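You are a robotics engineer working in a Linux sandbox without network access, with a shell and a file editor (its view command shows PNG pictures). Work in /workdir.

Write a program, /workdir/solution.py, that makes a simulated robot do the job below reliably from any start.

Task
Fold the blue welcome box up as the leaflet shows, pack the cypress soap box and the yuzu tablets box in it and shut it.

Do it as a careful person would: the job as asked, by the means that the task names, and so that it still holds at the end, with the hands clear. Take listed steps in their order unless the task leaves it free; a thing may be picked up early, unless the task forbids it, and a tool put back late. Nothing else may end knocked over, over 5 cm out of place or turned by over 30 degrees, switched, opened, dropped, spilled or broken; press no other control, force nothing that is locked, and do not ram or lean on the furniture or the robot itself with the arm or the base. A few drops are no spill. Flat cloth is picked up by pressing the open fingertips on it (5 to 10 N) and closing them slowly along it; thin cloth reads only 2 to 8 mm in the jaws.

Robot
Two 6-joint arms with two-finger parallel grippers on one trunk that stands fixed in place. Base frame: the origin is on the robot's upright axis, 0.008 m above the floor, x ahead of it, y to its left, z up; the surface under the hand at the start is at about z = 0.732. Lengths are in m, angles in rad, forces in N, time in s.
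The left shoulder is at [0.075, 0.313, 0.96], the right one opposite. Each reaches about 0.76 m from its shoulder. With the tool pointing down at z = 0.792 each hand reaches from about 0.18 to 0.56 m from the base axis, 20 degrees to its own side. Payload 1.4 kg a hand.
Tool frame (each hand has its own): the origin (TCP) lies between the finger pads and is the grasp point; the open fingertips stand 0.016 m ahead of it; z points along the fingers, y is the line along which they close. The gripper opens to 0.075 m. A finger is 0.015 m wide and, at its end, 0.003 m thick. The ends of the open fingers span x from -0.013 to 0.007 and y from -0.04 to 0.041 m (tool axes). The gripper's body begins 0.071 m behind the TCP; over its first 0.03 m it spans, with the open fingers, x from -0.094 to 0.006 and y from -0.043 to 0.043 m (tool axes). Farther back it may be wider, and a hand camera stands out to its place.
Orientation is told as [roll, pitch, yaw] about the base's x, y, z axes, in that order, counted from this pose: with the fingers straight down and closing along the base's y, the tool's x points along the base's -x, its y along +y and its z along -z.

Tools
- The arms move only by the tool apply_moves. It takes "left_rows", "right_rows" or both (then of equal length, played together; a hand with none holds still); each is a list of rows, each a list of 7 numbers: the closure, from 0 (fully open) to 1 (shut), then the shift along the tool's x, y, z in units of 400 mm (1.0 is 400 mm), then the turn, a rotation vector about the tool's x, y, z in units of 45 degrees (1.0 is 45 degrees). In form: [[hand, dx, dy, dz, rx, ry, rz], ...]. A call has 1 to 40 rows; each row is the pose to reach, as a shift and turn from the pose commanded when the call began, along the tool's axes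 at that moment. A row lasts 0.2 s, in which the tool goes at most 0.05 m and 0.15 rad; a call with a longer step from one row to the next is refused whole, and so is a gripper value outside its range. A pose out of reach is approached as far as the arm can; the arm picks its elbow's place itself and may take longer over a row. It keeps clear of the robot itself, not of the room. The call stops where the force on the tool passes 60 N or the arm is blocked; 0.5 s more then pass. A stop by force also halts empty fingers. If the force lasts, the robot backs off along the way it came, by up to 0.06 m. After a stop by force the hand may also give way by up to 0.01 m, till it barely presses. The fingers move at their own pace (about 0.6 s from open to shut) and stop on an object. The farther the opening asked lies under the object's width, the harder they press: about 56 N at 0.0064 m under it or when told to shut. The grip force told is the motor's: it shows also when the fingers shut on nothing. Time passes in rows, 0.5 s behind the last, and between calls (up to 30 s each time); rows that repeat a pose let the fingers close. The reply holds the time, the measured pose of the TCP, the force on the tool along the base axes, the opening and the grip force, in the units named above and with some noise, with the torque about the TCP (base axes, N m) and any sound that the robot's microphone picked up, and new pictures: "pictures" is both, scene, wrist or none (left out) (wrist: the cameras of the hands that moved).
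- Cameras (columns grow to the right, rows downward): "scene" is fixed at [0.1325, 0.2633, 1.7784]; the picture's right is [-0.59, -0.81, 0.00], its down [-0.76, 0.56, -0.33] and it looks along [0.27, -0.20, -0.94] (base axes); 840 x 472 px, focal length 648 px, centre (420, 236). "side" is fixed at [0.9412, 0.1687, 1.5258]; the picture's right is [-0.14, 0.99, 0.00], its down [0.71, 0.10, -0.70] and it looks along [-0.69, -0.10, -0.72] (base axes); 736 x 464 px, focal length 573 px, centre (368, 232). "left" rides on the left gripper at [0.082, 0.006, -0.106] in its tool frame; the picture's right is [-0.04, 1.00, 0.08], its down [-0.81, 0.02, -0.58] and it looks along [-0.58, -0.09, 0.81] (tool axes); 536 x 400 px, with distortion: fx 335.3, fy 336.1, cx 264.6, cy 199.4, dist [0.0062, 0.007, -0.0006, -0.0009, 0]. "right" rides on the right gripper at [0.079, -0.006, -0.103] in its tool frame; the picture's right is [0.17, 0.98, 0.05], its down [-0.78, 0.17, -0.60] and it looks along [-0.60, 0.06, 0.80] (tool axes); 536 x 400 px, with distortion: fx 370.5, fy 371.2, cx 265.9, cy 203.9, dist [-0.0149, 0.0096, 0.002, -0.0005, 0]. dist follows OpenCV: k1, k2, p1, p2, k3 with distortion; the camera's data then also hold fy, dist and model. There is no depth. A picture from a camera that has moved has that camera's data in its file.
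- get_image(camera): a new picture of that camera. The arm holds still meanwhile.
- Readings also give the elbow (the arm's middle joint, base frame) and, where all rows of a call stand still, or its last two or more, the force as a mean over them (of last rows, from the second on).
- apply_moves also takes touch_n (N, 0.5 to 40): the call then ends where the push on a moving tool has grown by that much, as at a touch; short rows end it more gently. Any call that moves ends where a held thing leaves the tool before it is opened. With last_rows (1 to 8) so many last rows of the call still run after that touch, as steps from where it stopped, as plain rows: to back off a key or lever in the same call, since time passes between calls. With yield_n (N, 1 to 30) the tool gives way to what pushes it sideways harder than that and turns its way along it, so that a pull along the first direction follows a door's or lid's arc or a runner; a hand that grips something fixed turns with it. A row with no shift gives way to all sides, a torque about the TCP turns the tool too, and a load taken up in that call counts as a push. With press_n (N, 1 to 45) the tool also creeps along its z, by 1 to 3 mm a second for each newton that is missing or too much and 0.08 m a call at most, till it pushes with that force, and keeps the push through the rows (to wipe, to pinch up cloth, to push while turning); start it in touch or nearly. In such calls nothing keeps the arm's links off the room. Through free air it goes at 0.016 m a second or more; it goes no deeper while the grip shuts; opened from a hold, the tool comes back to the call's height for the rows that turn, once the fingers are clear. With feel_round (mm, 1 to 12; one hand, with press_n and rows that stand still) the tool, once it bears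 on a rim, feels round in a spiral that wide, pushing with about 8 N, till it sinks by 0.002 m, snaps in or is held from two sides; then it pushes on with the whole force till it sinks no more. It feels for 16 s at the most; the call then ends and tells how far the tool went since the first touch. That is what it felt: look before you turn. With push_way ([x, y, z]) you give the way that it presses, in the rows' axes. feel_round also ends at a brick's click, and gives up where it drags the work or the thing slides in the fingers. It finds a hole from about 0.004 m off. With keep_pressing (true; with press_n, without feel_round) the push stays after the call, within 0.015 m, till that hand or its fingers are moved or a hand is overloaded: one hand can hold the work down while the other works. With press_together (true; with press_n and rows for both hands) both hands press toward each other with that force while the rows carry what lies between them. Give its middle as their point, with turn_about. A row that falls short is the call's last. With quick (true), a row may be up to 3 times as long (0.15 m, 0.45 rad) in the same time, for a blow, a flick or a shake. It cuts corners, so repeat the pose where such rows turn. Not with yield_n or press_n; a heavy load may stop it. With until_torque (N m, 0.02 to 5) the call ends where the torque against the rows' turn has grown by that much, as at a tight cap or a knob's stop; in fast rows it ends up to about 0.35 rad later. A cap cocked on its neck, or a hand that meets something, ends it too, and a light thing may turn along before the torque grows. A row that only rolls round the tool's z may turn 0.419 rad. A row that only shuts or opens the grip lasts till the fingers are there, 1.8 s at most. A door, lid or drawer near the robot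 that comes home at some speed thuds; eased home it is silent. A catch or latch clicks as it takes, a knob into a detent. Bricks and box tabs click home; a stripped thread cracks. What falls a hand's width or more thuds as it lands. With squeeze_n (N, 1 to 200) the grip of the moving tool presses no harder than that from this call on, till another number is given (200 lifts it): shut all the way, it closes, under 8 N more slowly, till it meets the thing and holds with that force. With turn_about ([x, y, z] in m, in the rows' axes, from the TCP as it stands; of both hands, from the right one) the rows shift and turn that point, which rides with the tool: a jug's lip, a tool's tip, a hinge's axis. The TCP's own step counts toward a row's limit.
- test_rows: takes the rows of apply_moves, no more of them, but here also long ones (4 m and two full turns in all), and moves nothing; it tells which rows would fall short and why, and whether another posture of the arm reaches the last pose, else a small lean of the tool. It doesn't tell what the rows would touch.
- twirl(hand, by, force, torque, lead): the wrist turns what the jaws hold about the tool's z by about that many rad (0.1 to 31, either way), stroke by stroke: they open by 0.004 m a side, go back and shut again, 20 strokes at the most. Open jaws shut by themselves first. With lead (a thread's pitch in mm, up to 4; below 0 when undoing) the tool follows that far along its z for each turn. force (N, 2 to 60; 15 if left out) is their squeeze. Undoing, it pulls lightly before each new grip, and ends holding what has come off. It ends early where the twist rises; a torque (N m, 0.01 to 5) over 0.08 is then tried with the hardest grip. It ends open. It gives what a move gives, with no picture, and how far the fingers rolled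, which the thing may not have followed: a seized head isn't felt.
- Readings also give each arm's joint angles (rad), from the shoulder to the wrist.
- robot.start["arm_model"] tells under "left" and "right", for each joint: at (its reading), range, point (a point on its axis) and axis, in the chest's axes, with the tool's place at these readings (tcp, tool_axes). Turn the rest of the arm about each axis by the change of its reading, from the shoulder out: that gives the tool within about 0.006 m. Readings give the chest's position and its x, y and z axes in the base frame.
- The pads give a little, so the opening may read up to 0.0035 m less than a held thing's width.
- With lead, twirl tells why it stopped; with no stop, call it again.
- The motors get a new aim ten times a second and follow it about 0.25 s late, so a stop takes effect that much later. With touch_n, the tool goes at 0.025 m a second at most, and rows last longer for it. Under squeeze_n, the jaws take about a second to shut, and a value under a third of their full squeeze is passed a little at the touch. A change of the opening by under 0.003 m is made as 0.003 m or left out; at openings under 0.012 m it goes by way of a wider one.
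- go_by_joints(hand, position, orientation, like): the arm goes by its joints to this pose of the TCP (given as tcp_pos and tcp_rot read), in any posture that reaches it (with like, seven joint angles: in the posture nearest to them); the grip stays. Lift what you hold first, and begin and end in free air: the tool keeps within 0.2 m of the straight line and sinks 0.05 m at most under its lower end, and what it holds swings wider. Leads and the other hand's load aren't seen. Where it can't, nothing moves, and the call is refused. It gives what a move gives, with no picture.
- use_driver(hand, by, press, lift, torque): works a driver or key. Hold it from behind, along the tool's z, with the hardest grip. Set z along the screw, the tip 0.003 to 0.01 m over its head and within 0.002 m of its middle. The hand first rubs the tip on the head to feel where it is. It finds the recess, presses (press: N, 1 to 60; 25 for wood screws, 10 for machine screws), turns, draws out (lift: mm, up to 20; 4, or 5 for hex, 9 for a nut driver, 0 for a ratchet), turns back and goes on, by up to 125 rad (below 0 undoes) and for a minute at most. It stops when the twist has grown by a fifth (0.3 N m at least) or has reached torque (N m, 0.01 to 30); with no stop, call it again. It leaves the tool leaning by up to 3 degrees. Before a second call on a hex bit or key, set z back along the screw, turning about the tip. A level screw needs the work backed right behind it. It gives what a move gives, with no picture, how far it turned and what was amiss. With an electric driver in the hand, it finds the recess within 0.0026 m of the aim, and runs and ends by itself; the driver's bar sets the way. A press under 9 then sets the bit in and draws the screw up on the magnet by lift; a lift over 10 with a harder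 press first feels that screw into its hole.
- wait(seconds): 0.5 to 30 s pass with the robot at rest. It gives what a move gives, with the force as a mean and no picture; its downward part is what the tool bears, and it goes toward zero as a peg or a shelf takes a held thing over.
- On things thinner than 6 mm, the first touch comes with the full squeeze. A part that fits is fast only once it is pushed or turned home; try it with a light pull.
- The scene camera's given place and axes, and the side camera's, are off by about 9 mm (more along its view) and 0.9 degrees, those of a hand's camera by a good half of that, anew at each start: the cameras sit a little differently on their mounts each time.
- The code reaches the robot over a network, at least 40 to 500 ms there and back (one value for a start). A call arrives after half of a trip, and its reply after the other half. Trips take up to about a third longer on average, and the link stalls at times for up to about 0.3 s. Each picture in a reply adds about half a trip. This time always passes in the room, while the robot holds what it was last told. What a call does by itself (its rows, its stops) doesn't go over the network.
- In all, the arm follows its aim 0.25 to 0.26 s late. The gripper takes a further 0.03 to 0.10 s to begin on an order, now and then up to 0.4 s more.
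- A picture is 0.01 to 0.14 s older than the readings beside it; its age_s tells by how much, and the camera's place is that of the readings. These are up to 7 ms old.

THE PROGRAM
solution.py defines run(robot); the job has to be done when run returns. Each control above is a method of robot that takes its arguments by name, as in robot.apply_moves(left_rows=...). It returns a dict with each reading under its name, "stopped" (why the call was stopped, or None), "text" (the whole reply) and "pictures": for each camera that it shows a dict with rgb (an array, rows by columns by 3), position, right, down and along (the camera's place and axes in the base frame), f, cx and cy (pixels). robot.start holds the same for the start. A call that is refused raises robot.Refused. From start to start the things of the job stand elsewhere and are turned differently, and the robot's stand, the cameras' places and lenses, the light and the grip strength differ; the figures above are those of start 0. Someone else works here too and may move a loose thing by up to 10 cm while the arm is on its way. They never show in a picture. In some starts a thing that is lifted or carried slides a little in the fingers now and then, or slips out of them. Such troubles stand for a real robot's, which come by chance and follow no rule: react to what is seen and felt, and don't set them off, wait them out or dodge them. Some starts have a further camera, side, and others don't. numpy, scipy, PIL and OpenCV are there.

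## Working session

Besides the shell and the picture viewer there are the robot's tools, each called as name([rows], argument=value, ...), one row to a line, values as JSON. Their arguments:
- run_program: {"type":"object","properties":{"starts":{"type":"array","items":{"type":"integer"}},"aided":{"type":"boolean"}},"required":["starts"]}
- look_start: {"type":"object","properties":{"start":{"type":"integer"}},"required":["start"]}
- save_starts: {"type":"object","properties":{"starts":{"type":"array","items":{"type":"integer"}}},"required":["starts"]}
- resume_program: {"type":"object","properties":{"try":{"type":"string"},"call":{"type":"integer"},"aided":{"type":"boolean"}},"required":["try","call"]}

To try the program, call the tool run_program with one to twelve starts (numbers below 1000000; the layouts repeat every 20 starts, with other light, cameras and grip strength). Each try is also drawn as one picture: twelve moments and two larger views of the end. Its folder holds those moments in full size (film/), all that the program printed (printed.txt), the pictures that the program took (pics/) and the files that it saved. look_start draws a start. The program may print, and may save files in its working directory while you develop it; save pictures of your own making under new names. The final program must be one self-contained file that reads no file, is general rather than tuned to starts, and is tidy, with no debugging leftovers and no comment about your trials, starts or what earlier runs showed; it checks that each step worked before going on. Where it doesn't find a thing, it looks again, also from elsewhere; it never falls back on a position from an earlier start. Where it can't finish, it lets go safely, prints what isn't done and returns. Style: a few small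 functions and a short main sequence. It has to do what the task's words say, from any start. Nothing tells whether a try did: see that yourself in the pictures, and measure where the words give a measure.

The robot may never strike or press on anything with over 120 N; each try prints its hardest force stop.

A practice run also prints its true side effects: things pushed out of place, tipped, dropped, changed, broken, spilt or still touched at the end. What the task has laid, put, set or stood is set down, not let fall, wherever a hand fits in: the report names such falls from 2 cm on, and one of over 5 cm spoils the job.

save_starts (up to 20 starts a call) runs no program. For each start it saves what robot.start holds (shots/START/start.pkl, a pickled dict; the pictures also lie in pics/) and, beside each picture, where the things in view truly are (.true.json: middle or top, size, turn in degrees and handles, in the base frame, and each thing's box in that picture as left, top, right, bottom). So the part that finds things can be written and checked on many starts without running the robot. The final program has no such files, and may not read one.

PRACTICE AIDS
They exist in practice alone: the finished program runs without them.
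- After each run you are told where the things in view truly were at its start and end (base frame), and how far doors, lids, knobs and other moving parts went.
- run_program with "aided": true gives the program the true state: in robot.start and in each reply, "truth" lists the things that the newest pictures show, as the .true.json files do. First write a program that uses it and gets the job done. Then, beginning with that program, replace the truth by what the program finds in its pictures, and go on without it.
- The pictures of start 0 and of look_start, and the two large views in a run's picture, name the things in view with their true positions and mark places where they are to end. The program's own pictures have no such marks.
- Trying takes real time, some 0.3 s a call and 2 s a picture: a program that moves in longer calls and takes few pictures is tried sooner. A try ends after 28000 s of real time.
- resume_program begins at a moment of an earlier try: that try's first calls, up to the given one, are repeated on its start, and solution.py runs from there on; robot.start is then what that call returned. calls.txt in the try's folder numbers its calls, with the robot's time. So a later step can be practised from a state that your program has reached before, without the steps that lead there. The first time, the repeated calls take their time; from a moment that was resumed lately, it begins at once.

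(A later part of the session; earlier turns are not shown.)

run_program(starts=[412,413,414,415,416,417,418,419,420,421,422,423])

```text
start 412: the program ran to its end; ended at 1085 s after 559 calls; force stops 0; side effects: none; picture: runs/129_start412/film.png
truly, at the start (base frame, m): blue welcome box middle [0.267, 0.041, 0.732], turned -118.0 degrees; cypress soap box middle [0.454, -0.223, 0.739], turned -158.0 degrees; blue welcome box inside top [0.27, 0.039, 0.733], turned -118.0 degrees; yuzu tablets box middle [0.463, 0.354, 0.738], turned 130.0 degrees; blue welcome box right back ear middle [0.283, -0.096, 0.732], turned to 0.0 degrees (shut 90.0, open 0.0); blue welcome box right outer wall middle [0.209, -0.067, 0.732], turned to -0.0 degrees (shut 90.0, open 0.0); blue welcome box right wall top middle [0.193, -0.096, 0.732], turned to -0.0 degrees (shut 90.0, open 0.0); blue welcome box back wall middle [0.338, 0.002, 0.732], turned to -0.0 degrees (shut 90.0, open 0.0); blue welcome box right inner wall middle [0.179, -0.123, 0.732], turned to -0.0 degrees (shut 90.0, open 0.0); blue welcome box right lid wing middle [0.359, -0.126, 0.732], turned to 0.0 degrees (shut 90.0, open 0.0); blue welcome box right front ear middle [0.144, -0.021, 0.732], turned to -0.0 degrees (shut 90.0, open 0.0); blue welcome box lid middle [0.407, -0.035, 0.732], turned to -0.0 degrees (shut 90.0, open 0.0); blue welcome box front wall middle [0.196, 0.079, 0.732], turned to 0.0 degrees (shut 90.0, open 0.0); blue welcome box left inner wall middle [0.355, 0.205, 0.732], turned to -0.0 degrees (shut 90.0, open 0.0); blue welcome box left wall top middle [0.34, 0.177, 0.732], turned to -0.0 degrees (shut 90.0, open 0.0); blue welcome box left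 front ear middle [0.25, 0.177, 0.732], turned to -0.0 degrees (shut 90.0, open 0.0)
truly, at the end (base frame, m): blue welcome box middle [0.388, 0.002, 0.732], turned -90.0 degrees; cypress soap box middle [0.399, 0.002, 0.742], turned -90.0 degrees; blue welcome box inside top [0.392, 0.002, 0.733], turned -90.0 degrees; yuzu tablets box middle [0.399, 0.0, 0.759], turned 91.0 degrees; blue welcome box right wall top middle [0.387, -0.088, 0.789], turned to 92.1 degrees (shut 90.0, open 0.0); blue welcome box left wall top middle [0.388, 0.092, 0.789], turned to 94.0 degrees (shut 90.0, open 0.0); blue welcome box right front ear middle [0.357, -0.088, 0.759], turned to 89.4 degrees (shut 90.0, open 0.0); blue welcome box left front ear middle [0.359, 0.092, 0.759], turned to 89.4 degrees (shut 90.0, open 0.0); blue welcome box right outer wall middle [0.387, -0.091, 0.761], turned to 89.5 degrees (shut 90.0, open 0.0); blue welcome box left outer wall middle [0.388, 0.096, 0.761], turned to 89.5 degrees (shut 90.0, open 0.0); blue welcome box right lid wing middle [0.388, -0.08, 0.766], turned to 90.3 degrees (shut 90.0, open 0.0); blue welcome box right inner wall middle [0.387, -0.084, 0.761], turned to 87.2 degrees (shut 90.0, open 0.0); blue welcome box left lid wing middle [0.389, 0.084, 0.766], turned to 89.9 degrees (shut 90.0, open 0.0); blue welcome box left inner wall middle [0.388, 0.088, 0.761], turned to 85.2 degrees (shut 90.0, open 0.0); blue welcome box left back ear middle [0.417, 0.092, 0.759], turned to 89.5 degrees (shut 90.0, open 0.0); blue welcome box front wall middle [0.336, 0.002, 0.76], turned to 89.3 degrees (shut 90.0, open 0.0)
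truly, parts that move: blue welcome box right back ear turns from 90 (shut) to 0 (open) degrees: 0 at the start, -18.4 to 150.2 on the way, 89.4 at the end; blue welcome box right outer wall turns from 90 (shut) to 0 (open) degrees: -0 at the start, -0.3 to 90.3 on the way, 89.5 at the end; blue welcome box right wall top turns from 90 (shut) to 0 (open) degrees: -0 at the start, -0.5 to 98.5 on the way, 92.1 at the end; blue welcome box back wall turns from 90 (shut) to 0 (open) degrees: -0 at the start, -0 to 144.8 on the way, 91.1 at the end; blue welcome box right inner wall turns from 90 (shut) to 0 (open) degrees: -0 at the start, -0 to 110.2 on the way, 87.2 at the end; blue welcome box right lid wing turns from 90 (shut) to 0 (open) degrees: 0 at the start, 0 to 157.4 on the way, 90.3 at the end; blue welcome box right front ear turns from 90 (shut) to 0 (open) degrees: -0 at the start, -21.4 to 149.8 on the way, 89.4 at the end; blue welcome box lid turns from 90 (shut) to 0 (open) degrees: -0 at the start, -8.8 to 91.4 on the way, 91.4 at the end
The box is folded, packed and shut.

start 413: the program ran to its end; ended at 822 s after 434 calls; force stops 0; side effects: none; picture: runs/129_start413/film.png
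truly, at the start (base frame, m): blue welcome box middle [0.252, -0.098, 0.747], turned -104.0 degrees; cypress soap box middle [0.363, -0.357, 0.754], turned 154.0 degrees; blue welcome box inside top [0.256, -0.099, 0.748], turned -104.0 degrees; yuzu tablets box middle [0.539, 0.209, 0.754], turned -139.0 degrees; blue welcome box right back ear middle [0.302, -0.226, 0.747], turned to 0.0 degrees (shut 90.0, open 0.0); blue welcome box right lid wing middle [0.382, -0.236, 0.747], turned to 0.0 degrees (shut 90.0, open 0.0); blue welcome box right outer wall middle [0.223, -0.217, 0.747], turned to -0.0 degrees (shut 90.0, open 0.0); blue welcome box right wall top middle [0.215, -0.248, 0.747], turned to -0.0 degrees (shut 90.0, open 0.0); blue welcome box right inner wall middle [0.207, -0.279, 0.747], turned to -0.0 degrees (shut 90.0, open 0.0); blue welcome box back wall middle [0.33, -0.117, 0.747], turned to -0.0 degrees (shut 90.0, open 0.0); blue welcome box lid middle [0.407, -0.136, 0.747], turned to -0.0 degrees (shut 90.0, open 0.0); blue welcome box right front ear middle [0.148, -0.188, 0.747], turned to -0.0 degrees (shut 90.0, open 0.0); blue welcome box tuck flap middle [0.48, -0.154, 0.747], turned to -0.0 degrees (shut 90.0, open 0.0); blue welcome box front wall middle [0.174, -0.079, 0.747], turned to 0.0 degrees (shut 90.0, open 0.0); blue welcome box left lid wing middle [0.432, -0.036, 0.747], turned to 0.0 degrees (shut 90.0, open 0.0); blue welcome box left back ear middle [0.356, -0.008, 0.747], turned to 0.0 degrees (shut 90.0, open 0.0)
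truly, at the end (base frame, m): blue welcome box middle [0.396, -0.055, 0.747], turned -89.0 degrees; cypress soap box middle [0.363, -0.357, 0.754], turned 154.0 degrees; blue welcome box inside top [0.4, -0.055, 0.748], turned -89.0 degrees; yuzu tablets box middle [0.554, 0.232, 0.754], turned 180.0 degrees; blue welcome box right front ear middle [0.32, -0.169, 0.75], turned to 1.1 degrees (shut 90.0, open 0.0); blue welcome box right inner wall middle [0.4, -0.241, 0.747], turned to 0.2 degrees (shut 90.0, open 0.0); blue welcome box right wall top middle [0.399, -0.21, 0.747], turned to -0.3 degrees (shut 90.0, open 0.0); blue welcome box right outer wall middle [0.399, -0.178, 0.747], turned to 0.3 degrees (shut 90.0, open 0.0); blue welcome box left inner wall middle [0.393, 0.131, 0.747], turned to 0.0 degrees (shut 90.0, open 0.0); blue welcome box left wall top middle [0.393, 0.1, 0.747], turned to 0.1 degrees (shut 90.0, open 0.0); blue welcome box left front ear middle [0.315, 0.056, 0.75], turned to 0.5 degrees (shut 90.0, open 0.0); blue welcome box front wall middle [0.316, -0.057, 0.75], turned to 6.2 degrees (shut 90.0, open 0.0); blue welcome box right back ear middle [0.471, -0.166, 0.764], turned to 0.0 degrees (shut 90.0, open 0.0); blue welcome box left outer wall middle [0.394, 0.067, 0.747], turned to 0.2 degrees (shut 90.0, open 0.0); blue welcome box right lid wing middle [0.535, -0.156, 0.814], turned to -0.4 degrees (shut 90.0, open 0.0); blue welcome box left back ear middle [0.467, 0.059, 0.764], turned to 0.6 degrees (shut 90.0, open 0.0)
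truly, parts that move: blue welcome box right back ear turns from 90 (shut) to 0 (open) degrees: 0 at the start, 0 to 0 on the way, 0 at the end; blue welcome box right lid wing turns from 90 (shut) to 0 (open) degrees: 0 at the start, -0.5 to 0 on the way, -0.4 at the end; blue welcome box right outer wall turns from 90 (shut) to 0 (open) degrees: -0 at the start, -0 to 0.5 on the way, 0.3 at the end; blue welcome box right wall top turns from 90 (shut) to 0 (open) degrees: -0 at the start, -0.4 to -0 on the way, -0.3 at the end; blue welcome box right inner wall turns from 90 (shut) to 0 (open) degrees: -0 at the start, -0.1 to 0.5 on the way, 0.2 at the end; blue welcome box back wall turns from 90 (shut) to 0 (open) degrees: -0 at the start, -0 to 85.3 on the way, 38.5 at the end; blue welcome box lid turns from 90 (shut) to 0 (open) degrees: -0 at the start, -1 to 8.8 on the way, -0.5 at the end; blue welcome box right front ear turns from 90 (shut) to 0 (open) degrees: -0 at the start, -0 to 1.4 on the way, 1.1 at the end
Stopped, since the front flap stays at only 5 degrees. Not done: raising the front and back walls, folding the ears in, rolling the side walls, packing, shutting the lid.

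start 414: the program ran to its end; ended at 1072 s after 465 calls; force stops 1, the hardest at 60 N; side effects: none; picture: runs/129_start414/film.png
truly, at the start (base frame, m): blue welcome box middle [0.429, -0.057, 0.736], turned -134.0 degrees; cypress soap box middle [0.505, -0.312, 0.744], turned -115.0 degrees; blue welcome box inside top [0.432, -0.06, 0.738], turned -134.0 degrees; yuzu tablets box middle [0.601, 0.391, 0.742], turned -64.0 degrees; blue welcome box right outer wall middle [0.343, -0.145, 0.736], turned to -0.0 degrees (shut 90.0, open 0.0); blue welcome box right front ear middle [0.294, -0.082, 0.736], turned to -0.0 degrees (shut 90.0, open 0.0); blue welcome box right wall top middle [0.321, -0.168, 0.736], turned to -0.0 degrees (shut 90.0, open 0.0); blue welcome box right inner wall middle [0.299, -0.191, 0.736], turned to -0.0 degrees (shut 90.0, open 0.0); blue welcome box right back ear middle [0.407, -0.193, 0.736], turned to 0.0 degrees (shut 90.0, open 0.0); blue welcome box front wall middle [0.371, -0.001, 0.736], turned to 0.0 degrees (shut 90.0, open 0.0); blue welcome box back wall middle [0.487, -0.113, 0.736], turned to -0.0 degrees (shut 90.0, open 0.0); blue welcome box right lid wing middle [0.471, -0.242, 0.736], turned to 0.0 degrees (shut 90.0, open 0.0); blue welcome box lid middle [0.543, -0.168, 0.736], turned to -0.0 degrees (shut 90.0, open 0.0); blue welcome box left front ear middle [0.451, 0.079, 0.736], turned to -0.0 degrees (shut 90.0, open 0.0); blue welcome box left outer wall middle [0.514, 0.031, 0.736], turned to -0.0 degrees (shut 90.0, open 0.0); blue welcome box left back ear middle [0.564, -0.032, 0.736], turned to 0.0 degrees (shut 90.0, open 0.0)
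truly, at the end (base frame, m): blue welcome box middle [0.389, -0.007, 0.736], turned -85.0 degrees; cypress soap box middle [0.505, -0.33, 0.744], turned -179.0 degrees; blue welcome box inside top [0.393, -0.007, 0.738], turned -85.0 degrees; yuzu tablets box middle [0.601, 0.391, 0.742], turned -64.0 degrees; blue welcome box left wall top middle [0.38, 0.104, 0.792], turned to 79.2 degrees (shut 90.0, open 0.0); blue welcome box left lid wing middle [0.417, 0.081, 0.845], turned to 78.5 degrees (shut 90.0, open 0.0); blue welcome box right wall top middle [0.396, -0.097, 0.794], turned to 91.8 degrees (shut 90.0, open 0.0); blue welcome box right front ear middle [0.366, -0.1, 0.765], turned to 89.4 degrees (shut 90.0, open 0.0); blue welcome box right lid wing middle [0.452, -0.106, 0.845], turned to 1.3 degrees (shut 90.0, open 0.0); blue welcome box left inner wall middle [0.382, 0.073, 0.797], turned to 25.6 degrees (shut 90.0, open 0.0); blue welcome box left front ear middle [0.352, 0.081, 0.765], turned to 87.1 degrees (shut 90.0, open 0.0); blue welcome box left outer wall middle [0.381, 0.096, 0.764], turned to 68.4 degrees (shut 90.0, open 0.0); blue welcome box right outer wall middle [0.396, -0.101, 0.766], turned to 89.5 degrees (shut 90.0, open 0.0); blue welcome box right inner wall middle [0.396, -0.093, 0.766], turned to 87.5 degrees (shut 90.0, open 0.0); blue welcome box left back ear middle [0.411, 0.086, 0.765], turned to 87.0 degrees (shut 90.0, open 0.0); blue welcome box right back ear middle [0.426, -0.095, 0.765], turned to 89.4 degrees (shut 90.0, open 0.0)
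truly, parts that move: blue welcome box right outer wall turns from 90 (shut) to 0 (open) degrees: -0 at the start, -1.2 to 90.4 on the way, 89.5 at the end; blue welcome box right front ear turns from 90 (shut) to 0 (open) degrees: -0 at the start, -20.6 to 149.9 on the way, 89.4 at the end; blue welcome box right wall top turns from 90 (shut) to 0 (open) degrees: -0 at the start, -0.6 to 98.8 on the way, 91.8 at the end; blue welcome box right inner wall turns from 90 (shut) to 0 (open) degrees: -0 at the start, -0 to 110 on the way, 87.5 at the end; blue welcome box right back ear turns from 90 (shut) to 0 (open) degrees: 0 at the start, -21.9 to 149.4 on the way, 89.4 at the end; blue welcome box front wall turns from 90 (shut) to 0 (open) degrees: 0 at the start, 0 to 145.5 on the way, 88.4 at the end; blue welcome box back wall turns from 90 (shut) to 0 (open) degrees: -0 at the start, -0 to 145.8 on the way, 88 at the end; blue welcome box right lid wing turns from 90 (shut) to 0 (open) degrees: 0 at the start, 0 to 5 on the way, 1.3 at the end
Stopped, since the tab of the left side has not clicked home. Not done: rolling the side walls, packing, shutting the lid.

start 415: the program ran to its end; ended at 1433 s after 666 calls; force stops 0; side effects: none; picture: runs/129_start415/film.png
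truly, at the start (base frame, m): blue welcome box middle [0.337, 0.101, 0.732], turned -66.0 degrees; cypress soap box middle [0.565, -0.192, 0.74], turned 124.0 degrees; blue welcome box inside top [0.34, 0.103, 0.733], turned -66.0 degrees; yuzu tablets box middle [0.494, 0.434, 0.738], turned 10.0 degrees; blue pyjama top middle [0.518, 0.754, 0.764], its own corners (two of the hem, then the upper outer ends) [[0.564, 0.663, 0.734], [0.553, 0.754, 0.732], [0.579, 0.832, 0.734], [0.429, 0.706, 0.731]], the middle of its top edge [0.464, 0.841, 0.741], 23% lying open; blue welcome box left inner wall middle [0.261, 0.271, 0.732], turned to -0.0 degrees (shut 90.0, open 0.0); blue welcome box left wall top middle [0.274, 0.242, 0.732], turned to -0.0 degrees (shut 90.0, open 0.0); blue welcome box left back ear middle [0.363, 0.236, 0.732], turned to 0.0 degrees (shut 90.0, open 0.0); blue welcome box left lid wing middle [0.441, 0.26, 0.732], turned to 0.0 degrees (shut 90.0, open 0.0); blue welcome box left outer wall middle [0.287, 0.213, 0.732], turned to -0.0 degrees (shut 90.0, open 0.0); blue welcome box right inner wall middle [0.413, -0.069, 0.732], turned to -0.0 degrees (shut 90.0, open 0.0)
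truly, at the end (base frame, m): blue welcome box middle [0.375, -0.005, 0.732], turned -94.0 degrees; cypress soap box middle [0.387, -0.006, 0.743], turned -94.0 degrees; blue welcome box inside top [0.379, -0.005, 0.733], turned -94.0 degrees; yuzu tablets box middle [0.388, -0.008, 0.76], turned -96.0 degrees; blue welcome box right wall top middle [0.37, -0.095, 0.79], turned to 92.7 degrees (shut 90.0, open 0.0); blue welcome box left wall top middle [0.381, 0.085, 0.79], turned to 94.2 degrees (shut 90.0, open 0.0); blue welcome box left front ear middle [0.352, 0.087, 0.76], turned to 89.4 degrees (shut 90.0, open 0.0); blue welcome box right front ear middle [0.34, -0.093, 0.76], turned to 89.4 degrees (shut 90.0, open 0.0); blue welcome box right outer wall middle [0.369, -0.098, 0.761], turned to 89.5 degrees (shut 90.0, open 0.0); blue welcome box left outer wall middle [0.381, 0.089, 0.761], turned to 89.5 degrees (shut 90.0, open 0.0); blue welcome box right inner wall middle [0.37, -0.091, 0.761], turned to 86.6 degrees (shut 90.0, open 0.0); blue welcome box right lid wing middle [0.371, -0.086, 0.767], turned to 92.5 degrees (shut 90.0, open 0.0); blue welcome box left inner wall middle [0.381, 0.082, 0.761], turned to 85.1 degrees (shut 90.0, open 0.0); blue welcome box left lid wing middle [0.382, 0.076, 0.767], turned to 92.1 degrees (shut 90.0, open 0.0); blue welcome box right back ear middle [0.398, -0.096, 0.759], turned to 89.5 degrees (shut 90.0, open 0.0); blue welcome box left back ear middle [0.409, 0.084, 0.759], turned to 89.5 degrees (shut 90.0, open 0.0)
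truly, parts that move: blue welcome box left inner wall turns from 90 (shut) to 0 (open) degrees: -0 at the start, -0 to 111.4 on the way, 85.1 at the end; blue welcome box left wall top turns from 90 (shut) to 0 (open) degrees: -0 at the start, -0 to 99.6 on the way, 94.2 at the end; blue welcome box left back ear turns from 90 (shut) to 0 (open) degrees: 0 at the start, -27.8 to 149.8 on the way, 89.5 at the end; blue welcome box left lid wing turns from 90 (shut) to 0 (open) degrees: 0 at the start, 0 to 159.9 on the way, 92.1 at the end; blue welcome box left outer wall turns from 90 (shut) to 0 (open) degrees: -0 at the start, -0 to 90.5 on the way, 89.5 at the end; blue welcome box right inner wall turns from 90 (shut) to 0 (open) degrees: -0 at the start, -0 to 109.5 on the way, 86.6 at the end; blue welcome box left front ear turns from 90 (shut) to 0 (open) degrees: -0 at the start, -28.5 to 150.1 on the way, 89.4 at the end; blue welcome box back wall turns from 90 (shut) to 0 (open) degrees: -0 at the start, -0 to 148.4 on the way, 91.1 at the end
The box is folded, packed and shut.

start 416: the program ran to its end; ended at 1220 s after 613 calls; force stops 0; side effects: none; picture: runs/129_start416/film.png
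truly, at the start (base frame, m): blue welcome box middle [0.377, -0.097, 0.743], turned -82.0 degrees; cypress soap box middle [0.551, -0.262, 0.751], turned -16.0 degrees; blue welcome box inside top [0.381, -0.097, 0.745], turned -82.0 degrees; yuzu tablets box middle [0.511, 0.309, 0.75], turned 84.0 degrees; blue welcome box right inner wall middle [0.403, -0.282, 0.743], turned to -0.0 degrees (shut 90.0, open 0.0); blue welcome box right front ear middle [0.315, -0.22, 0.743], turned to -0.0 degrees (shut 90.0, open 0.0); blue welcome box right wall top middle [0.399, -0.251, 0.743], turned to -0.0 degrees (shut 90.0, open 0.0); blue welcome box right outer wall middle [0.394, -0.219, 0.743], turned to -0.0 degrees (shut 90.0, open 0.0); blue pyjama top middle [0.573, 0.609, 0.776], its own corners (two of the hem, then the upper outer ends) [[0.615, 0.517, 0.745], [0.608, 0.609, 0.743], [0.637, 0.685, 0.746], [0.482, 0.565, 0.743]], the middle of its top edge [0.522, 0.699, 0.752], 23% lying open; blue welcome box left inner wall middle [0.352, 0.087, 0.743], turned to -0.0 degrees (shut 90.0, open 0.0)
truly, at the end (base frame, m): blue welcome box middle [0.382, -0.003, 0.743], turned -90.0 degrees; cypress soap box middle [0.391, -0.001, 0.754], turned 91.0 degrees; blue welcome box inside top [0.386, -0.003, 0.745], turned -90.0 degrees; yuzu tablets box middle [0.392, -0.005, 0.771], turned -89.0 degrees; blue welcome box right wall top middle [0.383, -0.093, 0.801], turned to 92.0 degrees (shut 90.0, open 0.0); blue welcome box right front ear middle [0.353, -0.093, 0.771], turned to 89.4 degrees (shut 90.0, open 0.0); blue welcome box left wall top middle [0.381, 0.087, 0.801], turned to 94.1 degrees (shut 90.0, open 0.0); blue welcome box right outer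 wall middle [0.383, -0.096, 0.773], turned to 89.5 degrees (shut 90.0, open 0.0); blue welcome box right inner wall middle [0.383, -0.089, 0.773], turned to 87.3 degrees (shut 90.0, open 0.0); blue welcome box right lid wing middle [0.384, -0.084, 0.778], turned to 93.0 degrees (shut 90.0, open 0.0); blue welcome box left front ear middle [0.352, 0.087, 0.771], turned to 89.4 degrees (shut 90.0, open 0.0); blue welcome box left outer wall middle [0.381, 0.091, 0.773], turned to 89.5 degrees (shut 90.0, open 0.0); blue welcome box left inner wall middle [0.381, 0.084, 0.773], turned to 85.2 degrees (shut 90.0, open 0.0); blue welcome box left lid wing middle [0.382, 0.079, 0.778], turned to 91.5 degrees (shut 90.0, open 0.0); blue welcome box right back ear middle [0.411, -0.093, 0.77], turned to 89.5 degrees (shut 90.0, open 0.0); blue welcome box left back ear middle [0.41, 0.088, 0.77], turned to 89.5 degrees (shut 90.0, open 0.0)
truly, parts that move: blue welcome box right inner wall turns from 90 (shut) to 0 (open) degrees: -0 at the start, -0 to 109.8 on the way, 87.3 at the end; blue welcome box right front ear turns from 90 (shut) to 0 (open) degrees: -0 at the start, -20.8 to 150.7 on the way, 89.4 at the end; blue welcome box right wall top turns from 90 (shut) to 0 (open) degrees: -0 at the start, -0.6 to 99 on the way, 92 at the end; blue welcome box right outer wall turns from 90 (shut) to 0 (open) degrees: -0 at the start, -0.1 to 90.4 on the way, 89.5 at the end; blue welcome box left inner wall turns from 90 (shut) to 0 (open) degrees: -0 at the start, -0 to 109.5 on the way, 85.2 at the end; blue welcome box left wall top turns from 90 (shut) to 0 (open) degrees: -0 at the start, -0 to 99.7 on the way, 94.1 at the end; blue welcome box left outer wall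 turns from 90 (shut) to 0 (open) degrees: -0 at the start, -0 to 90.5 on the way, 89.5 at the end; blue welcome box left back ear turns from 90 (shut) to 0 (open) degrees: 0 at the start, -20.7 to 147.4 on the way, 89.5 at the end
The box is folded, packed and shut.

start 417: the program ran to its end; ended at 1183 s after 558 calls; force stops 0; side effects: none; picture: runs/129_start417/film.png
truly, at the start (base frame, m): blue welcome box middle [0.319, -0.067, 0.743], turned -100.0 degrees; cypress soap box middle [0.576, -0.334, 0.75], turned 0.0 degrees; blue welcome box inside top [0.323, -0.067, 0.744], turned -100.0 degrees; yuzu tablets box middle [0.492, 0.277, 0.75], turned 167.0 degrees; blue welcome box left inner wall middle [0.353, 0.116, 0.743], turned to -0.0 degrees (shut 90.0, open 0.0); blue welcome box left wall top middle [0.347, 0.086, 0.743], turned to -0.0 degrees (shut 90.0, open 0.0); blue welcome box left outer wall middle [0.341, 0.054, 0.743], turned to -0.0 degrees (shut 90.0, open 0.0); blue welcome box left front ear middle [0.262, 0.058, 0.743], turned to -0.0 degrees (shut 90.0, open 0.0); blue welcome box left back ear middle [0.417, 0.029, 0.743], turned to 0.0 degrees (shut 90.0, open 0.0); blue welcome box front wall middle [0.24, -0.052, 0.743], turned to 0.0 degrees (shut 90.0, open 0.0); blue welcome box left lid wing middle [0.495, 0.006, 0.743], turned to 0.0 degrees (shut 90.0, open 0.0); blue welcome box back wall middle [0.398, -0.081, 0.743], turned to -0.0 degrees (shut 90.0, open 0.0); blue welcome box lid middle [0.476, -0.096, 0.743], turned to -0.0 degrees (shut 90.0, open 0.0); blue welcome box right front ear middle [0.221, -0.163, 0.743], turned to -0.0 degrees (shut 90.0, open 0.0); blue welcome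 box right outer wall middle [0.297, -0.187, 0.743], turned to -0.0 degrees (shut 90.0, open 0.0); blue welcome box right back ear middle [0.376, -0.192, 0.743], turned to 0.0 degrees (shut 90.0, open 0.0)
truly, at the end (base frame, m): blue welcome box middle [0.387, 0.002, 0.743], turned -89.0 degrees; cypress soap box middle [0.392, 0.002, 0.753], turned 85.0 degrees; blue welcome box inside top [0.391, 0.002, 0.744], turned -89.0 degrees; yuzu tablets box middle [0.396, 0.0, 0.771], turned 91.0 degrees; blue welcome box right wall top middle [0.389, -0.088, 0.8], turned to 93.1 degrees (shut 90.0, open 0.0); blue welcome box left wall top middle [0.385, 0.092, 0.8], turned to 93.4 degrees (shut 90.0, open 0.0); blue welcome box right front ear middle [0.359, -0.089, 0.77], turned to 89.4 degrees (shut 90.0, open 0.0); blue welcome box left front ear middle [0.355, 0.091, 0.77], turned to 89.4 degrees (shut 90.0, open 0.0); blue welcome box right outer wall middle [0.389, -0.092, 0.772], turned to 89.5 degrees (shut 90.0, open 0.0); blue welcome box left outer wall middle [0.384, 0.096, 0.772], turned to 89.5 degrees (shut 90.0, open 0.0); blue welcome box right inner wall middle [0.389, -0.084, 0.772], turned to 86.2 degrees (shut 90.0, open 0.0); blue welcome box right lid wing middle [0.39, -0.079, 0.777], turned to 91.3 degrees (shut 90.0, open 0.0); blue welcome box left inner wall middle [0.385, 0.088, 0.772], turned to 85.9 degrees (shut 90.0, open 0.0); blue welcome box left lid wing middle [0.386, 0.083, 0.777], turned to 91.9 degrees (shut 90.0, open 0.0); blue welcome box right back ear middle [0.417, -0.087, 0.77], turned to 89.5 degrees (shut 90.0, open 0.0); blue welcome box left back ear middle [0.413, 0.093, 0.77], turned to 89.4 degrees (shut 90.0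, open 0.0)
truly, parts that move: blue welcome box left inner wall turns from 90 (shut) to 0 (open) degrees: -0 at the start, -0 to 110.1 on the way, 85.9 at the end; blue welcome box left wall top turns from 90 (shut) to 0 (open) degrees: -0 at the start, -0 to 99.6 on the way, 93.4 at the end; blue welcome box left outer wall turns from 90 (shut) to 0 (open) degrees: -0 at the start, -0 to 90.5 on the way, 89.5 at the end; blue welcome box left front ear turns from 90 (shut) to 0 (open) degrees: -0 at the start, -19.9 to 151.4 on the way, 89.4 at the end; blue welcome box left back ear turns from 90 (shut) to 0 (open) degrees: 0 at the start, -19.5 to 147.9 on the way, 89.4 at the end; blue welcome box front wall turns from 90 (shut) to 0 (open) degrees: 0 at the start, 0 to 145.6 on the way, 89.3 at the end; blue welcome box left lid wing turns from 90 (shut) to 0 (open) degrees: 0 at the start, 0 to 159.6 on the way, 91.9 at the end; blue welcome box back wall turns from 90 (shut) to 0 (open) degrees: -0 at the start, -0 to 145.3 on the way, 91.1 at the end
The box is folded, packed and shut.

start 418: the program ran to its end; ended at 1079 s after 532 calls; force stops 0; side effects: none; picture: runs/129_start418/film.png
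truly, at the start (base frame, m): blue welcome box middle [0.359, -0.02, 0.742], turned -105.0 degrees; cypress soap box middle [0.588, -0.226, 0.75], turned 120.0 degrees; blue welcome box inside top [0.363, -0.021, 0.744], turned -105.0 degrees; yuzu tablets box middle [0.354, 0.377, 0.749], turned 50.0 degrees; blue welcome box left front ear middle [0.312, 0.109, 0.742], turned to -0.0 degrees (shut 90.0, open 0.0); blue welcome box left outer wall middle [0.391, 0.099, 0.742], turned to -0.0 degrees (shut 90.0, open 0.0); blue welcome box left wall top middle [0.4, 0.13, 0.742], turned to -0.0 degrees (shut 90.0, open 0.0); blue welcome box left inner wall middle [0.408, 0.16, 0.742], turned to -0.0 degrees (shut 90.0, open 0.0); blue welcome box front wall middle [0.282, 0.001, 0.742], turned to 0.0 degrees (shut 90.0, open 0.0); blue welcome box left back ear middle [0.465, 0.068, 0.742], turned to 0.0 degrees (shut 90.0, open 0.0); blue welcome box back wall middle [0.437, -0.04, 0.742], turned to -0.0 degrees (shut 90.0, open 0.0); blue welcome box right front ear middle [0.254, -0.108, 0.742], turned to -0.0 degrees (shut 90.0, open 0.0); blue welcome box left lid wing middle [0.54, 0.039, 0.742], turned to 0.0 degrees (shut 90.0, open 0.0); blue welcome box right outer wall middle [0.328, -0.138, 0.742], turned to -0.0 degrees (shut 90.0, open 0.0); blue welcome box lid middle [0.513, -0.061, 0.742], turned to -0.0 degrees (shut 90.0, open 0.0); blue welcome box right back ear middle [0.407, -0.149, 0.742], turned to 0.0 degrees (shut 90.0, open 0.0)
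truly, at the end (base frame, m): blue welcome box middle [0.383, 0.013, 0.742], turned -92.0 degrees; blue welcome box inside top [0.387, 0.012, 0.744], turned -92.0 degrees; yuzu tablets box middle [0.393, 0.011, 0.77], turned -93.0 degrees; blue welcome box right wall top middle [0.379, -0.078, 0.8], turned to 92.5 degrees (shut 90.0, open 0.0); blue welcome box left wall top middle [0.386, 0.103, 0.8], turned to 94.2 degrees (shut 90.0, open 0.0); blue welcome box right front ear middle [0.35, -0.076, 0.77], turned to 89.4 degrees (shut 90.0, open 0.0); blue welcome box left front ear middle [0.357, 0.104, 0.77], turned to 89.4 degrees (shut 90.0, open 0.0); blue welcome box right outer wall middle [0.379, -0.081, 0.772], turned to 89.5 degrees (shut 90.0, open 0.0); blue welcome box left outer wall middle [0.387, 0.106, 0.772], turned to 89.5 degrees (shut 90.0, open 0.0); blue welcome box right inner wall middle [0.38, -0.074, 0.772], turned to 86.8 degrees (shut 90.0, open 0.0); blue welcome box right lid wing middle [0.381, -0.069, 0.777], turned to 92.4 degrees (shut 90.0, open 0.0); blue welcome box left lid wing middle [0.387, 0.094, 0.777], turned to 91.5 degrees (shut 90.0, open 0.0); blue welcome box left inner wall middle [0.386, 0.099, 0.772], turned to 85.1 degrees (shut 90.0, open 0.0); blue welcome box right back ear middle [0.408, -0.079, 0.769], turned to 89.5 degrees (shut 90.0, open 0.0); blue welcome box left back ear middle [0.415, 0.101, 0.769], turned to 89.5 degrees (shut 90.0, open 0.0); blue welcome box front wall middle [0.331, 0.015, 0.771], turned to 89.3 degrees (shut 90.0, open 0.0)
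truly, parts that move: blue welcome box left front ear turns from 90 (shut) to 0 (open) degrees: -0 at the start, -15.3 to 149.1 on the way, 89.4 at the end; blue welcome box left outer wall turns from 90 (shut) to 0 (open) degrees: -0 at the start, -0 to 90.4 on the way, 89.5 at the end; blue welcome box left wall top turns from 90 (shut) to 0 (open) degrees: -0 at the start, -0 to 99.6 on the way, 94.2 at the end; blue welcome box left inner wall turns from 90 (shut) to 0 (open) degrees: -0 at the start, -0 to 110.6 on the way, 85.1 at the end; blue welcome box front wall turns from 90 (shut) to 0 (open) degrees: 0 at the start, 0 to 143.8 on the way, 89.3 at the end; blue welcome box left back ear turns from 90 (shut) to 0 (open) degrees: 0 at the start, -16.3 to 145.8 on the way, 89.5 at the end; blue welcome box back wall turns from 90 (shut) to 0 (open) degrees: -0 at the start, -0 to 143.8 on the way, 91.1 at the end; blue welcome box right front ear turns from 90 (shut) to 0 (open) degrees: -0 at the start, -15.3 to 151.2 on the way, 89.4 at the end
The box is folded, packed and shut.

start 419: the program ran to its end; ended at 1313 s after 609 calls; force stops 0; side effects: none; picture: runs/129_start419/film.png
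truly, at the start (base frame, m): blue welcome box middle [0.393, -0.129, 0.746], turned -89.0 degrees; cypress soap box middle [0.512, -0.379, 0.754], turned 177.0 degrees; blue welcome box inside top [0.397, -0.129, 0.747], turned -89.0 degrees; yuzu tablets box middle [0.454, 0.212, 0.752], turned 118.0 degrees; blue welcome box left front ear middle [0.312, -0.018, 0.746], turned to -0.0 degrees (shut 90.0, open 0.0); blue welcome box left wall top middle [0.39, 0.026, 0.746], turned to -0.0 degrees (shut 90.0, open 0.0); blue welcome box left inner wall middle [0.39, 0.057, 0.746], turned to -0.0 degrees (shut 90.0, open 0.0); blue welcome box left outer wall middle [0.391, -0.007, 0.746], turned to -0.0 degrees (shut 90.0, open 0.0); blue welcome box front wall middle [0.313, -0.131, 0.746], turned to 0.0 degrees (shut 90.0, open 0.0); blue welcome box left back ear middle [0.47, -0.015, 0.746], turned to 0.0 degrees (shut 90.0, open 0.0); blue welcome box back wall middle [0.474, -0.128, 0.746], turned to -0.0 degrees (shut 90.0, open 0.0); blue welcome box right inner wall middle [0.397, -0.315, 0.746], turned to -0.0 degrees (shut 90.0, open 0.0); blue welcome box right front ear middle [0.316, -0.243, 0.746], turned to -0.0 degrees (shut 90.0, open 0.0); blue welcome box left lid wing middle [0.551, -0.023, 0.746], turned to 0.0 degrees (shut 90.0, open 0.0); blue welcome box right wall top middle [0.396, -0.284, 0.746], turned to -0.0 degrees (shut 90.0, open 0.0); blue welcome box right outer wall middle [0.396, -0.252, 0.746], turned to -0.0 degrees (shut 90.0, open 0.0)
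truly, at the end (base frame, m): blue welcome box middle [0.383, -0.013, 0.746], turned -89.0 degrees; cypress soap box middle [0.392, -0.012, 0.757], turned -90.0 degrees; blue welcome box inside top [0.387, -0.013, 0.747], turned -89.0 degrees; yuzu tablets box middle [0.395, -0.016, 0.774], turned 91.0 degrees; blue welcome box right wall top middle [0.383, -0.103, 0.804], turned to 92.3 degrees (shut 90.0, open 0.0); blue welcome box right outer wall middle [0.383, -0.107, 0.775], turned to 89.5 degrees (shut 90.0, open 0.0); blue welcome box left wall top middle [0.382, 0.077, 0.804], turned to 94.0 degrees (shut 90.0, open 0.0); blue welcome box right inner wall middle [0.383, -0.1, 0.776], turned to 87.0 degrees (shut 90.0, open 0.0); blue welcome box right lid wing middle [0.384, -0.094, 0.781], turned to 92.7 degrees (shut 90.0, open 0.0); blue welcome box left front ear middle [0.352, 0.077, 0.774], turned to 89.4 degrees (shut 90.0, open 0.0); blue welcome box right back ear middle [0.412, -0.103, 0.773], turned to 89.5 degrees (shut 90.0, open 0.0); blue welcome box left outer wall middle [0.382, 0.08, 0.775], turned to 89.5 degrees (shut 90.0, open 0.0); blue welcome box left inner wall middle [0.382, 0.073, 0.775], turned to 85.2 degrees (shut 90.0, open 0.0); blue welcome box left lid wing middle [0.383, 0.068, 0.781], turned to 93.1 degrees (shut 90.0, open 0.0); blue welcome box left back ear middle [0.41, 0.077, 0.773], turned to 89.5 degrees (shut 90.0, open 0.0); blue welcome box front wall middle [0.331, -0.014, 0.775], turned to 89.3 degrees (shut 90.0, open 0.0)
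truly, parts that move: blue welcome box left front ear turns from 90 (shut) to 0 (open) degrees: -0 at the start, -27.8 to 150.1 on the way, 89.4 at the end; blue welcome box left wall top turns from 90 (shut) to 0 (open) degrees: -0 at the start, -0 to 99.6 on the way, 94 at the end; blue welcome box left inner wall turns from 90 (shut) to 0 (open) degrees: -0 at the start, -0 to 110.7 on the way, 85.2 at the end; blue welcome box left outer wall turns from 90 (shut) to 0 (open) degrees: -0 at the start, -0 to 90.5 on the way, 89.5 at the end; blue welcome box front wall turns from 90 (shut) to 0 (open) degrees: 0 at the start, 0 to 148 on the way, 89.3 at the end; blue welcome box left back ear turns from 90 (shut) to 0 (open) degrees: 0 at the start, -28.4 to 148.5 on the way, 89.5 at the end; blue welcome box back wall turns from 90 (shut) to 0 (open) degrees: -0 at the start, -0 to 148.5 on the way, 91.1 at the end; blue welcome box right inner wall turns from 90 (shut) to 0 (open) degrees: -0 at the start, -0 to 109.5 on the way, 87 at the end
The box is folded, packed and shut.

start 420: the program ran to its end; ended at 1200 s after 630 calls; force stops 0; side effects: none; picture: runs/129_start420/film.png
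truly, at the start (base frame, m): blue welcome box middle [0.265, -0.015, 0.734], turned -92.0 degrees; cypress soap box middle [0.455, -0.228, 0.741], turned -89.0 degrees; blue welcome box inside top [0.269, -0.015, 0.735], turned -92.0 degrees; yuzu tablets box middle [0.445, 0.401, 0.741], turned -53.0 degrees; blue welcome box left inner wall middle [0.271, 0.171, 0.734], turned to -0.0 degrees (shut 90.0, open 0.0); blue welcome box left back ear middle [0.348, 0.095, 0.734], turned to 0.0 degrees (shut 90.0, open 0.0); blue welcome box left wall top middle [0.27, 0.14, 0.734], turned to -0.0 degrees (shut 90.0, open 0.0); blue welcome box left lid wing middle [0.428, 0.083, 0.734], turned to 0.0 degrees (shut 90.0, open 0.0); blue welcome box left outer wall middle [0.269, 0.107, 0.734], turned to -0.0 degrees (shut 90.0, open 0.0); blue welcome box left front ear middle [0.189, 0.099, 0.734], turned to -0.0 degrees (shut 90.0, open 0.0); blue welcome box back wall middle [0.346, -0.017, 0.734], turned to -0.0 degrees (shut 90.0, open 0.0); blue welcome box lid middle [0.425, -0.02, 0.734], turned to -0.0 degrees (shut 90.0, open 0.0); blue welcome box right inner wall middle [0.26, -0.201, 0.734], turned to -0.0 degrees (shut 90.0, open 0.0); blue welcome box tuck flap middle [0.5, -0.022, 0.734], turned to -0.0 degrees (shut 90.0, open 0.0); blue welcome box right wall top middle [0.261, -0.17, 0.734], turned to -0.0 degrees (shut 90.0, open 0.0); welcome box leaflet middle [0.657, 0.002, 0.865], turned -95.0 degrees
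truly, at the end (base frame, m): blue welcome box middle [0.388, 0.0, 0.734], turned -91.0 degrees; cypress soap box middle [0.397, -0.001, 0.744], turned 89.0 degrees; blue welcome box inside top [0.392, 0.0, 0.735], turned -91.0 degrees; yuzu tablets box middle [0.399, 0.0, 0.761], turned -92.0 degrees; blue welcome box right wall top middle [0.385, -0.09, 0.792], turned to 91.9 degrees (shut 90.0, open 0.0); blue welcome box left wall top middle [0.39, 0.09, 0.791], turned to 93.9 degrees (shut 90.0, open 0.0); blue welcome box right front ear middle [0.356, -0.089, 0.762], turned to 89.4 degrees (shut 90.0, open 0.0); blue welcome box left front ear middle [0.361, 0.091, 0.762], turned to 89.4 degrees (shut 90.0, open 0.0); blue welcome box right outer wall middle [0.385, -0.093, 0.763], turned to 89.5 degrees (shut 90.0, open 0.0); blue welcome box right inner wall middle [0.385, -0.086, 0.763], turned to 87.4 degrees (shut 90.0, open 0.0); blue welcome box right lid wing middle [0.387, -0.081, 0.768], turned to 91.6 degrees (shut 90.0, open 0.0); blue welcome box left outer wall middle [0.39, 0.094, 0.763], turned to 89.5 degrees (shut 90.0, open 0.0); blue welcome box left inner wall middle [0.39, 0.086, 0.763], turned to 85.4 degrees (shut 90.0, open 0.0); blue welcome box left lid wing middle [0.391, 0.082, 0.768], turned to 91.2 degrees (shut 90.0, open 0.0); blue welcome box right back ear middle [0.414, -0.091, 0.761], turned to 89.5 degrees (shut 90.0, open 0.0); blue welcome box left back ear middle [0.418, 0.089, 0.761], turned to 89.5 degrees (shut 90.0, open 0.0)
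truly, parts that move: blue welcome box left inner wall turns from 90 (shut) to 0 (open) degrees: -0 at the start, -0 to 110.9 on the way, 85.4 at the end; blue welcome box left back ear turns from 90 (shut) to 0 (open) degrees: 0 at the start, -17.6 to 149.7 on the way, 89.5 at the end; blue welcome box left wall top turns from 90 (shut) to 0 (open) degrees: -0 at the start, -0 to 99.5 on the way, 93.9 at the end; blue welcome box left lid wing turns from 90 (shut) to 0 (open) degrees: 0 at the start, -0.2 to 158.9 on the way, 91.2 at the end; blue welcome box left outer wall turns from 90 (shut) to 0 (open) degrees: -0 at the start, -0 to 90.5 on the way, 89.5 at the end; blue welcome box left front ear turns from 90 (shut) to 0 (open) degrees: -0 at the start, -16.6 to 149.5 on the way, 89.4 at the end; blue welcome box back wall turns from 90 (shut) to 0 (open) degrees: -0 at the start, -0 to 144.3 on the way, 91.1 at the end; blue welcome box lid turns from 90 (shut) to 0 (open) degrees: -0 at the start, -8.4 to 91.4 on the way, 91.4 at the end
The box is folded, packed and shut.

start 421: the program ran to its end; ended at 1147 s after 609 calls; force stops 0; side effects: none; picture: runs/129_start421/film.png
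truly, at the start (base frame, m): blue welcome box middle [0.379, -0.088, 0.733], turned -105.0 degrees; cypress soap box middle [0.518, -0.433, 0.742], turned 79.0 degrees; blue welcome box inside top [0.382, -0.089, 0.735], turned -105.0 degrees; yuzu tablets box middle [0.606, 0.207, 0.741], turned -7.0 degrees; blue welcome box right front ear middle [0.273, -0.175, 0.733], turned to -0.0 degrees (shut 90.0, open 0.0); blue welcome box right outer wall middle [0.346, -0.206, 0.733], turned to -0.0 degrees (shut 90.0, open 0.0); blue welcome box right wall top middle [0.338, -0.237, 0.733], turned to -0.0 degrees (shut 90.0, open 0.0); blue welcome box right inner wall middle [0.33, -0.267, 0.733], turned to -0.0 degrees (shut 90.0, open 0.0); blue welcome box front wall middle [0.301, -0.067, 0.733], turned to 0.0 degrees (shut 90.0, open 0.0); blue welcome box right back ear middle [0.425, -0.217, 0.733], turned to 0.0 degrees (shut 90.0, open 0.0); blue welcome box back wall middle [0.456, -0.109, 0.733], turned to -0.0 degrees (shut 90.0, open 0.0); blue welcome box left front ear middle [0.332, 0.042, 0.733], turned to -0.0 degrees (shut 90.0, open 0.0); blue welcome box right lid wing middle [0.506, -0.229, 0.733], turned to 0.0 degrees (shut 90.0, open 0.0); blue welcome box left outer wall middle [0.411, 0.031, 0.733], turned to -0.0 degrees (shut 90.0, open 0.0); blue welcome box lid middle [0.532, -0.129, 0.733], turned to -0.0 degrees (shut 90.0, open 0.0); blue welcome box left back ear middle [0.484, 0.0, 0.733], turned to 0.0 degrees (shut 90.0, open 0.0)
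truly, at the end (base frame, m): blue welcome box middle [0.38, -0.004, 0.733], turned -90.0 degrees; cypress soap box middle [0.39, -0.001, 0.745], turned 90.0 degrees; blue welcome box inside top [0.384, -0.004, 0.735], turned -90.0 degrees; yuzu tablets box middle [0.392, -0.004, 0.763], turned -91.0 degrees; blue welcome box right wall top middle [0.379, -0.094, 0.791], turned to 92.9 degrees (shut 90.0, open 0.0); blue welcome box left wall top middle [0.38, 0.086, 0.791], turned to 94.2 degrees (shut 90.0, open 0.0); blue welcome box right front ear middle [0.35, -0.094, 0.761], turned to 89.4 degrees (shut 90.0, open 0.0); blue welcome box left front ear middle [0.351, 0.087, 0.761], turned to 89.4 degrees (shut 90.0, open 0.0); blue welcome box right outer wall middle [0.379, -0.097, 0.763], turned to 89.5 degrees (shut 90.0, open 0.0); blue welcome box left outer wall middle [0.38, 0.09, 0.763], turned to 89.5 degrees (shut 90.0, open 0.0); blue welcome box right inner wall middle [0.379, -0.09, 0.763], turned to 86.4 degrees (shut 90.0, open 0.0); blue welcome box right lid wing middle [0.38, -0.084, 0.768], turned to 94.6 degrees (shut 90.0, open 0.0); blue welcome box left inner wall middle [0.38, 0.083, 0.763], turned to 85.1 degrees (shut 90.0, open 0.0); blue welcome box left lid wing middle [0.381, 0.077, 0.768], turned to 92.1 degrees (shut 90.0, open 0.0); blue welcome box right back ear middle [0.407, -0.094, 0.761], turned to 89.5 degrees (shut 90.0, open 0.0); blue welcome box left back ear middle [0.409, 0.086, 0.761], turned to 89.5 degrees (shut 90.0, open 0.0)
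truly, parts that move: blue welcome box right front ear turns from 90 (shut) to 0 (open) degrees: -0 at the start, -16.2 to 149.8 on the way, 89.4 at the end; blue welcome box right outer wall turns from 90 (shut) to 0 (open) degrees: -0 at the start, -0.3 to 90.4 on the way, 89.5 at the end; blue welcome box right wall top turns from 90 (shut) to 0 (open) degrees: -0 at the start, -0.5 to 97.6 on the way, 92.9 at the end; blue welcome box right inner wall turns from 90 (shut) to 0 (open) degrees: -0 at the start, -0 to 112 on the way, 86.4 at the end; blue welcome box front wall turns from 90 (shut) to 0 (open) degrees: 0 at the start, 0 to 143.9 on the way, 89.3 at the end; blue welcome box right back ear turns from 90 (shut) to 0 (open) degrees: 0 at the start, -16.7 to 151.4 on the way, 89.5 at the end; blue welcome box back wall turns from 90 (shut) to 0 (open) degrees: -0 at the start, -0 to 143.8 on the way, 91.1 at the end; blue welcome box left front ear turns from 90 (shut) to 0 (open) degrees: -0 at the start, -16.2 to 149.7 on the way, 89.4 at the end
The box is folded, packed and shut.

start 422: the program ran to its end; ended at 1230 s after 624 calls; force stops 0; side effects: none; picture: runs/129_start422/film.png
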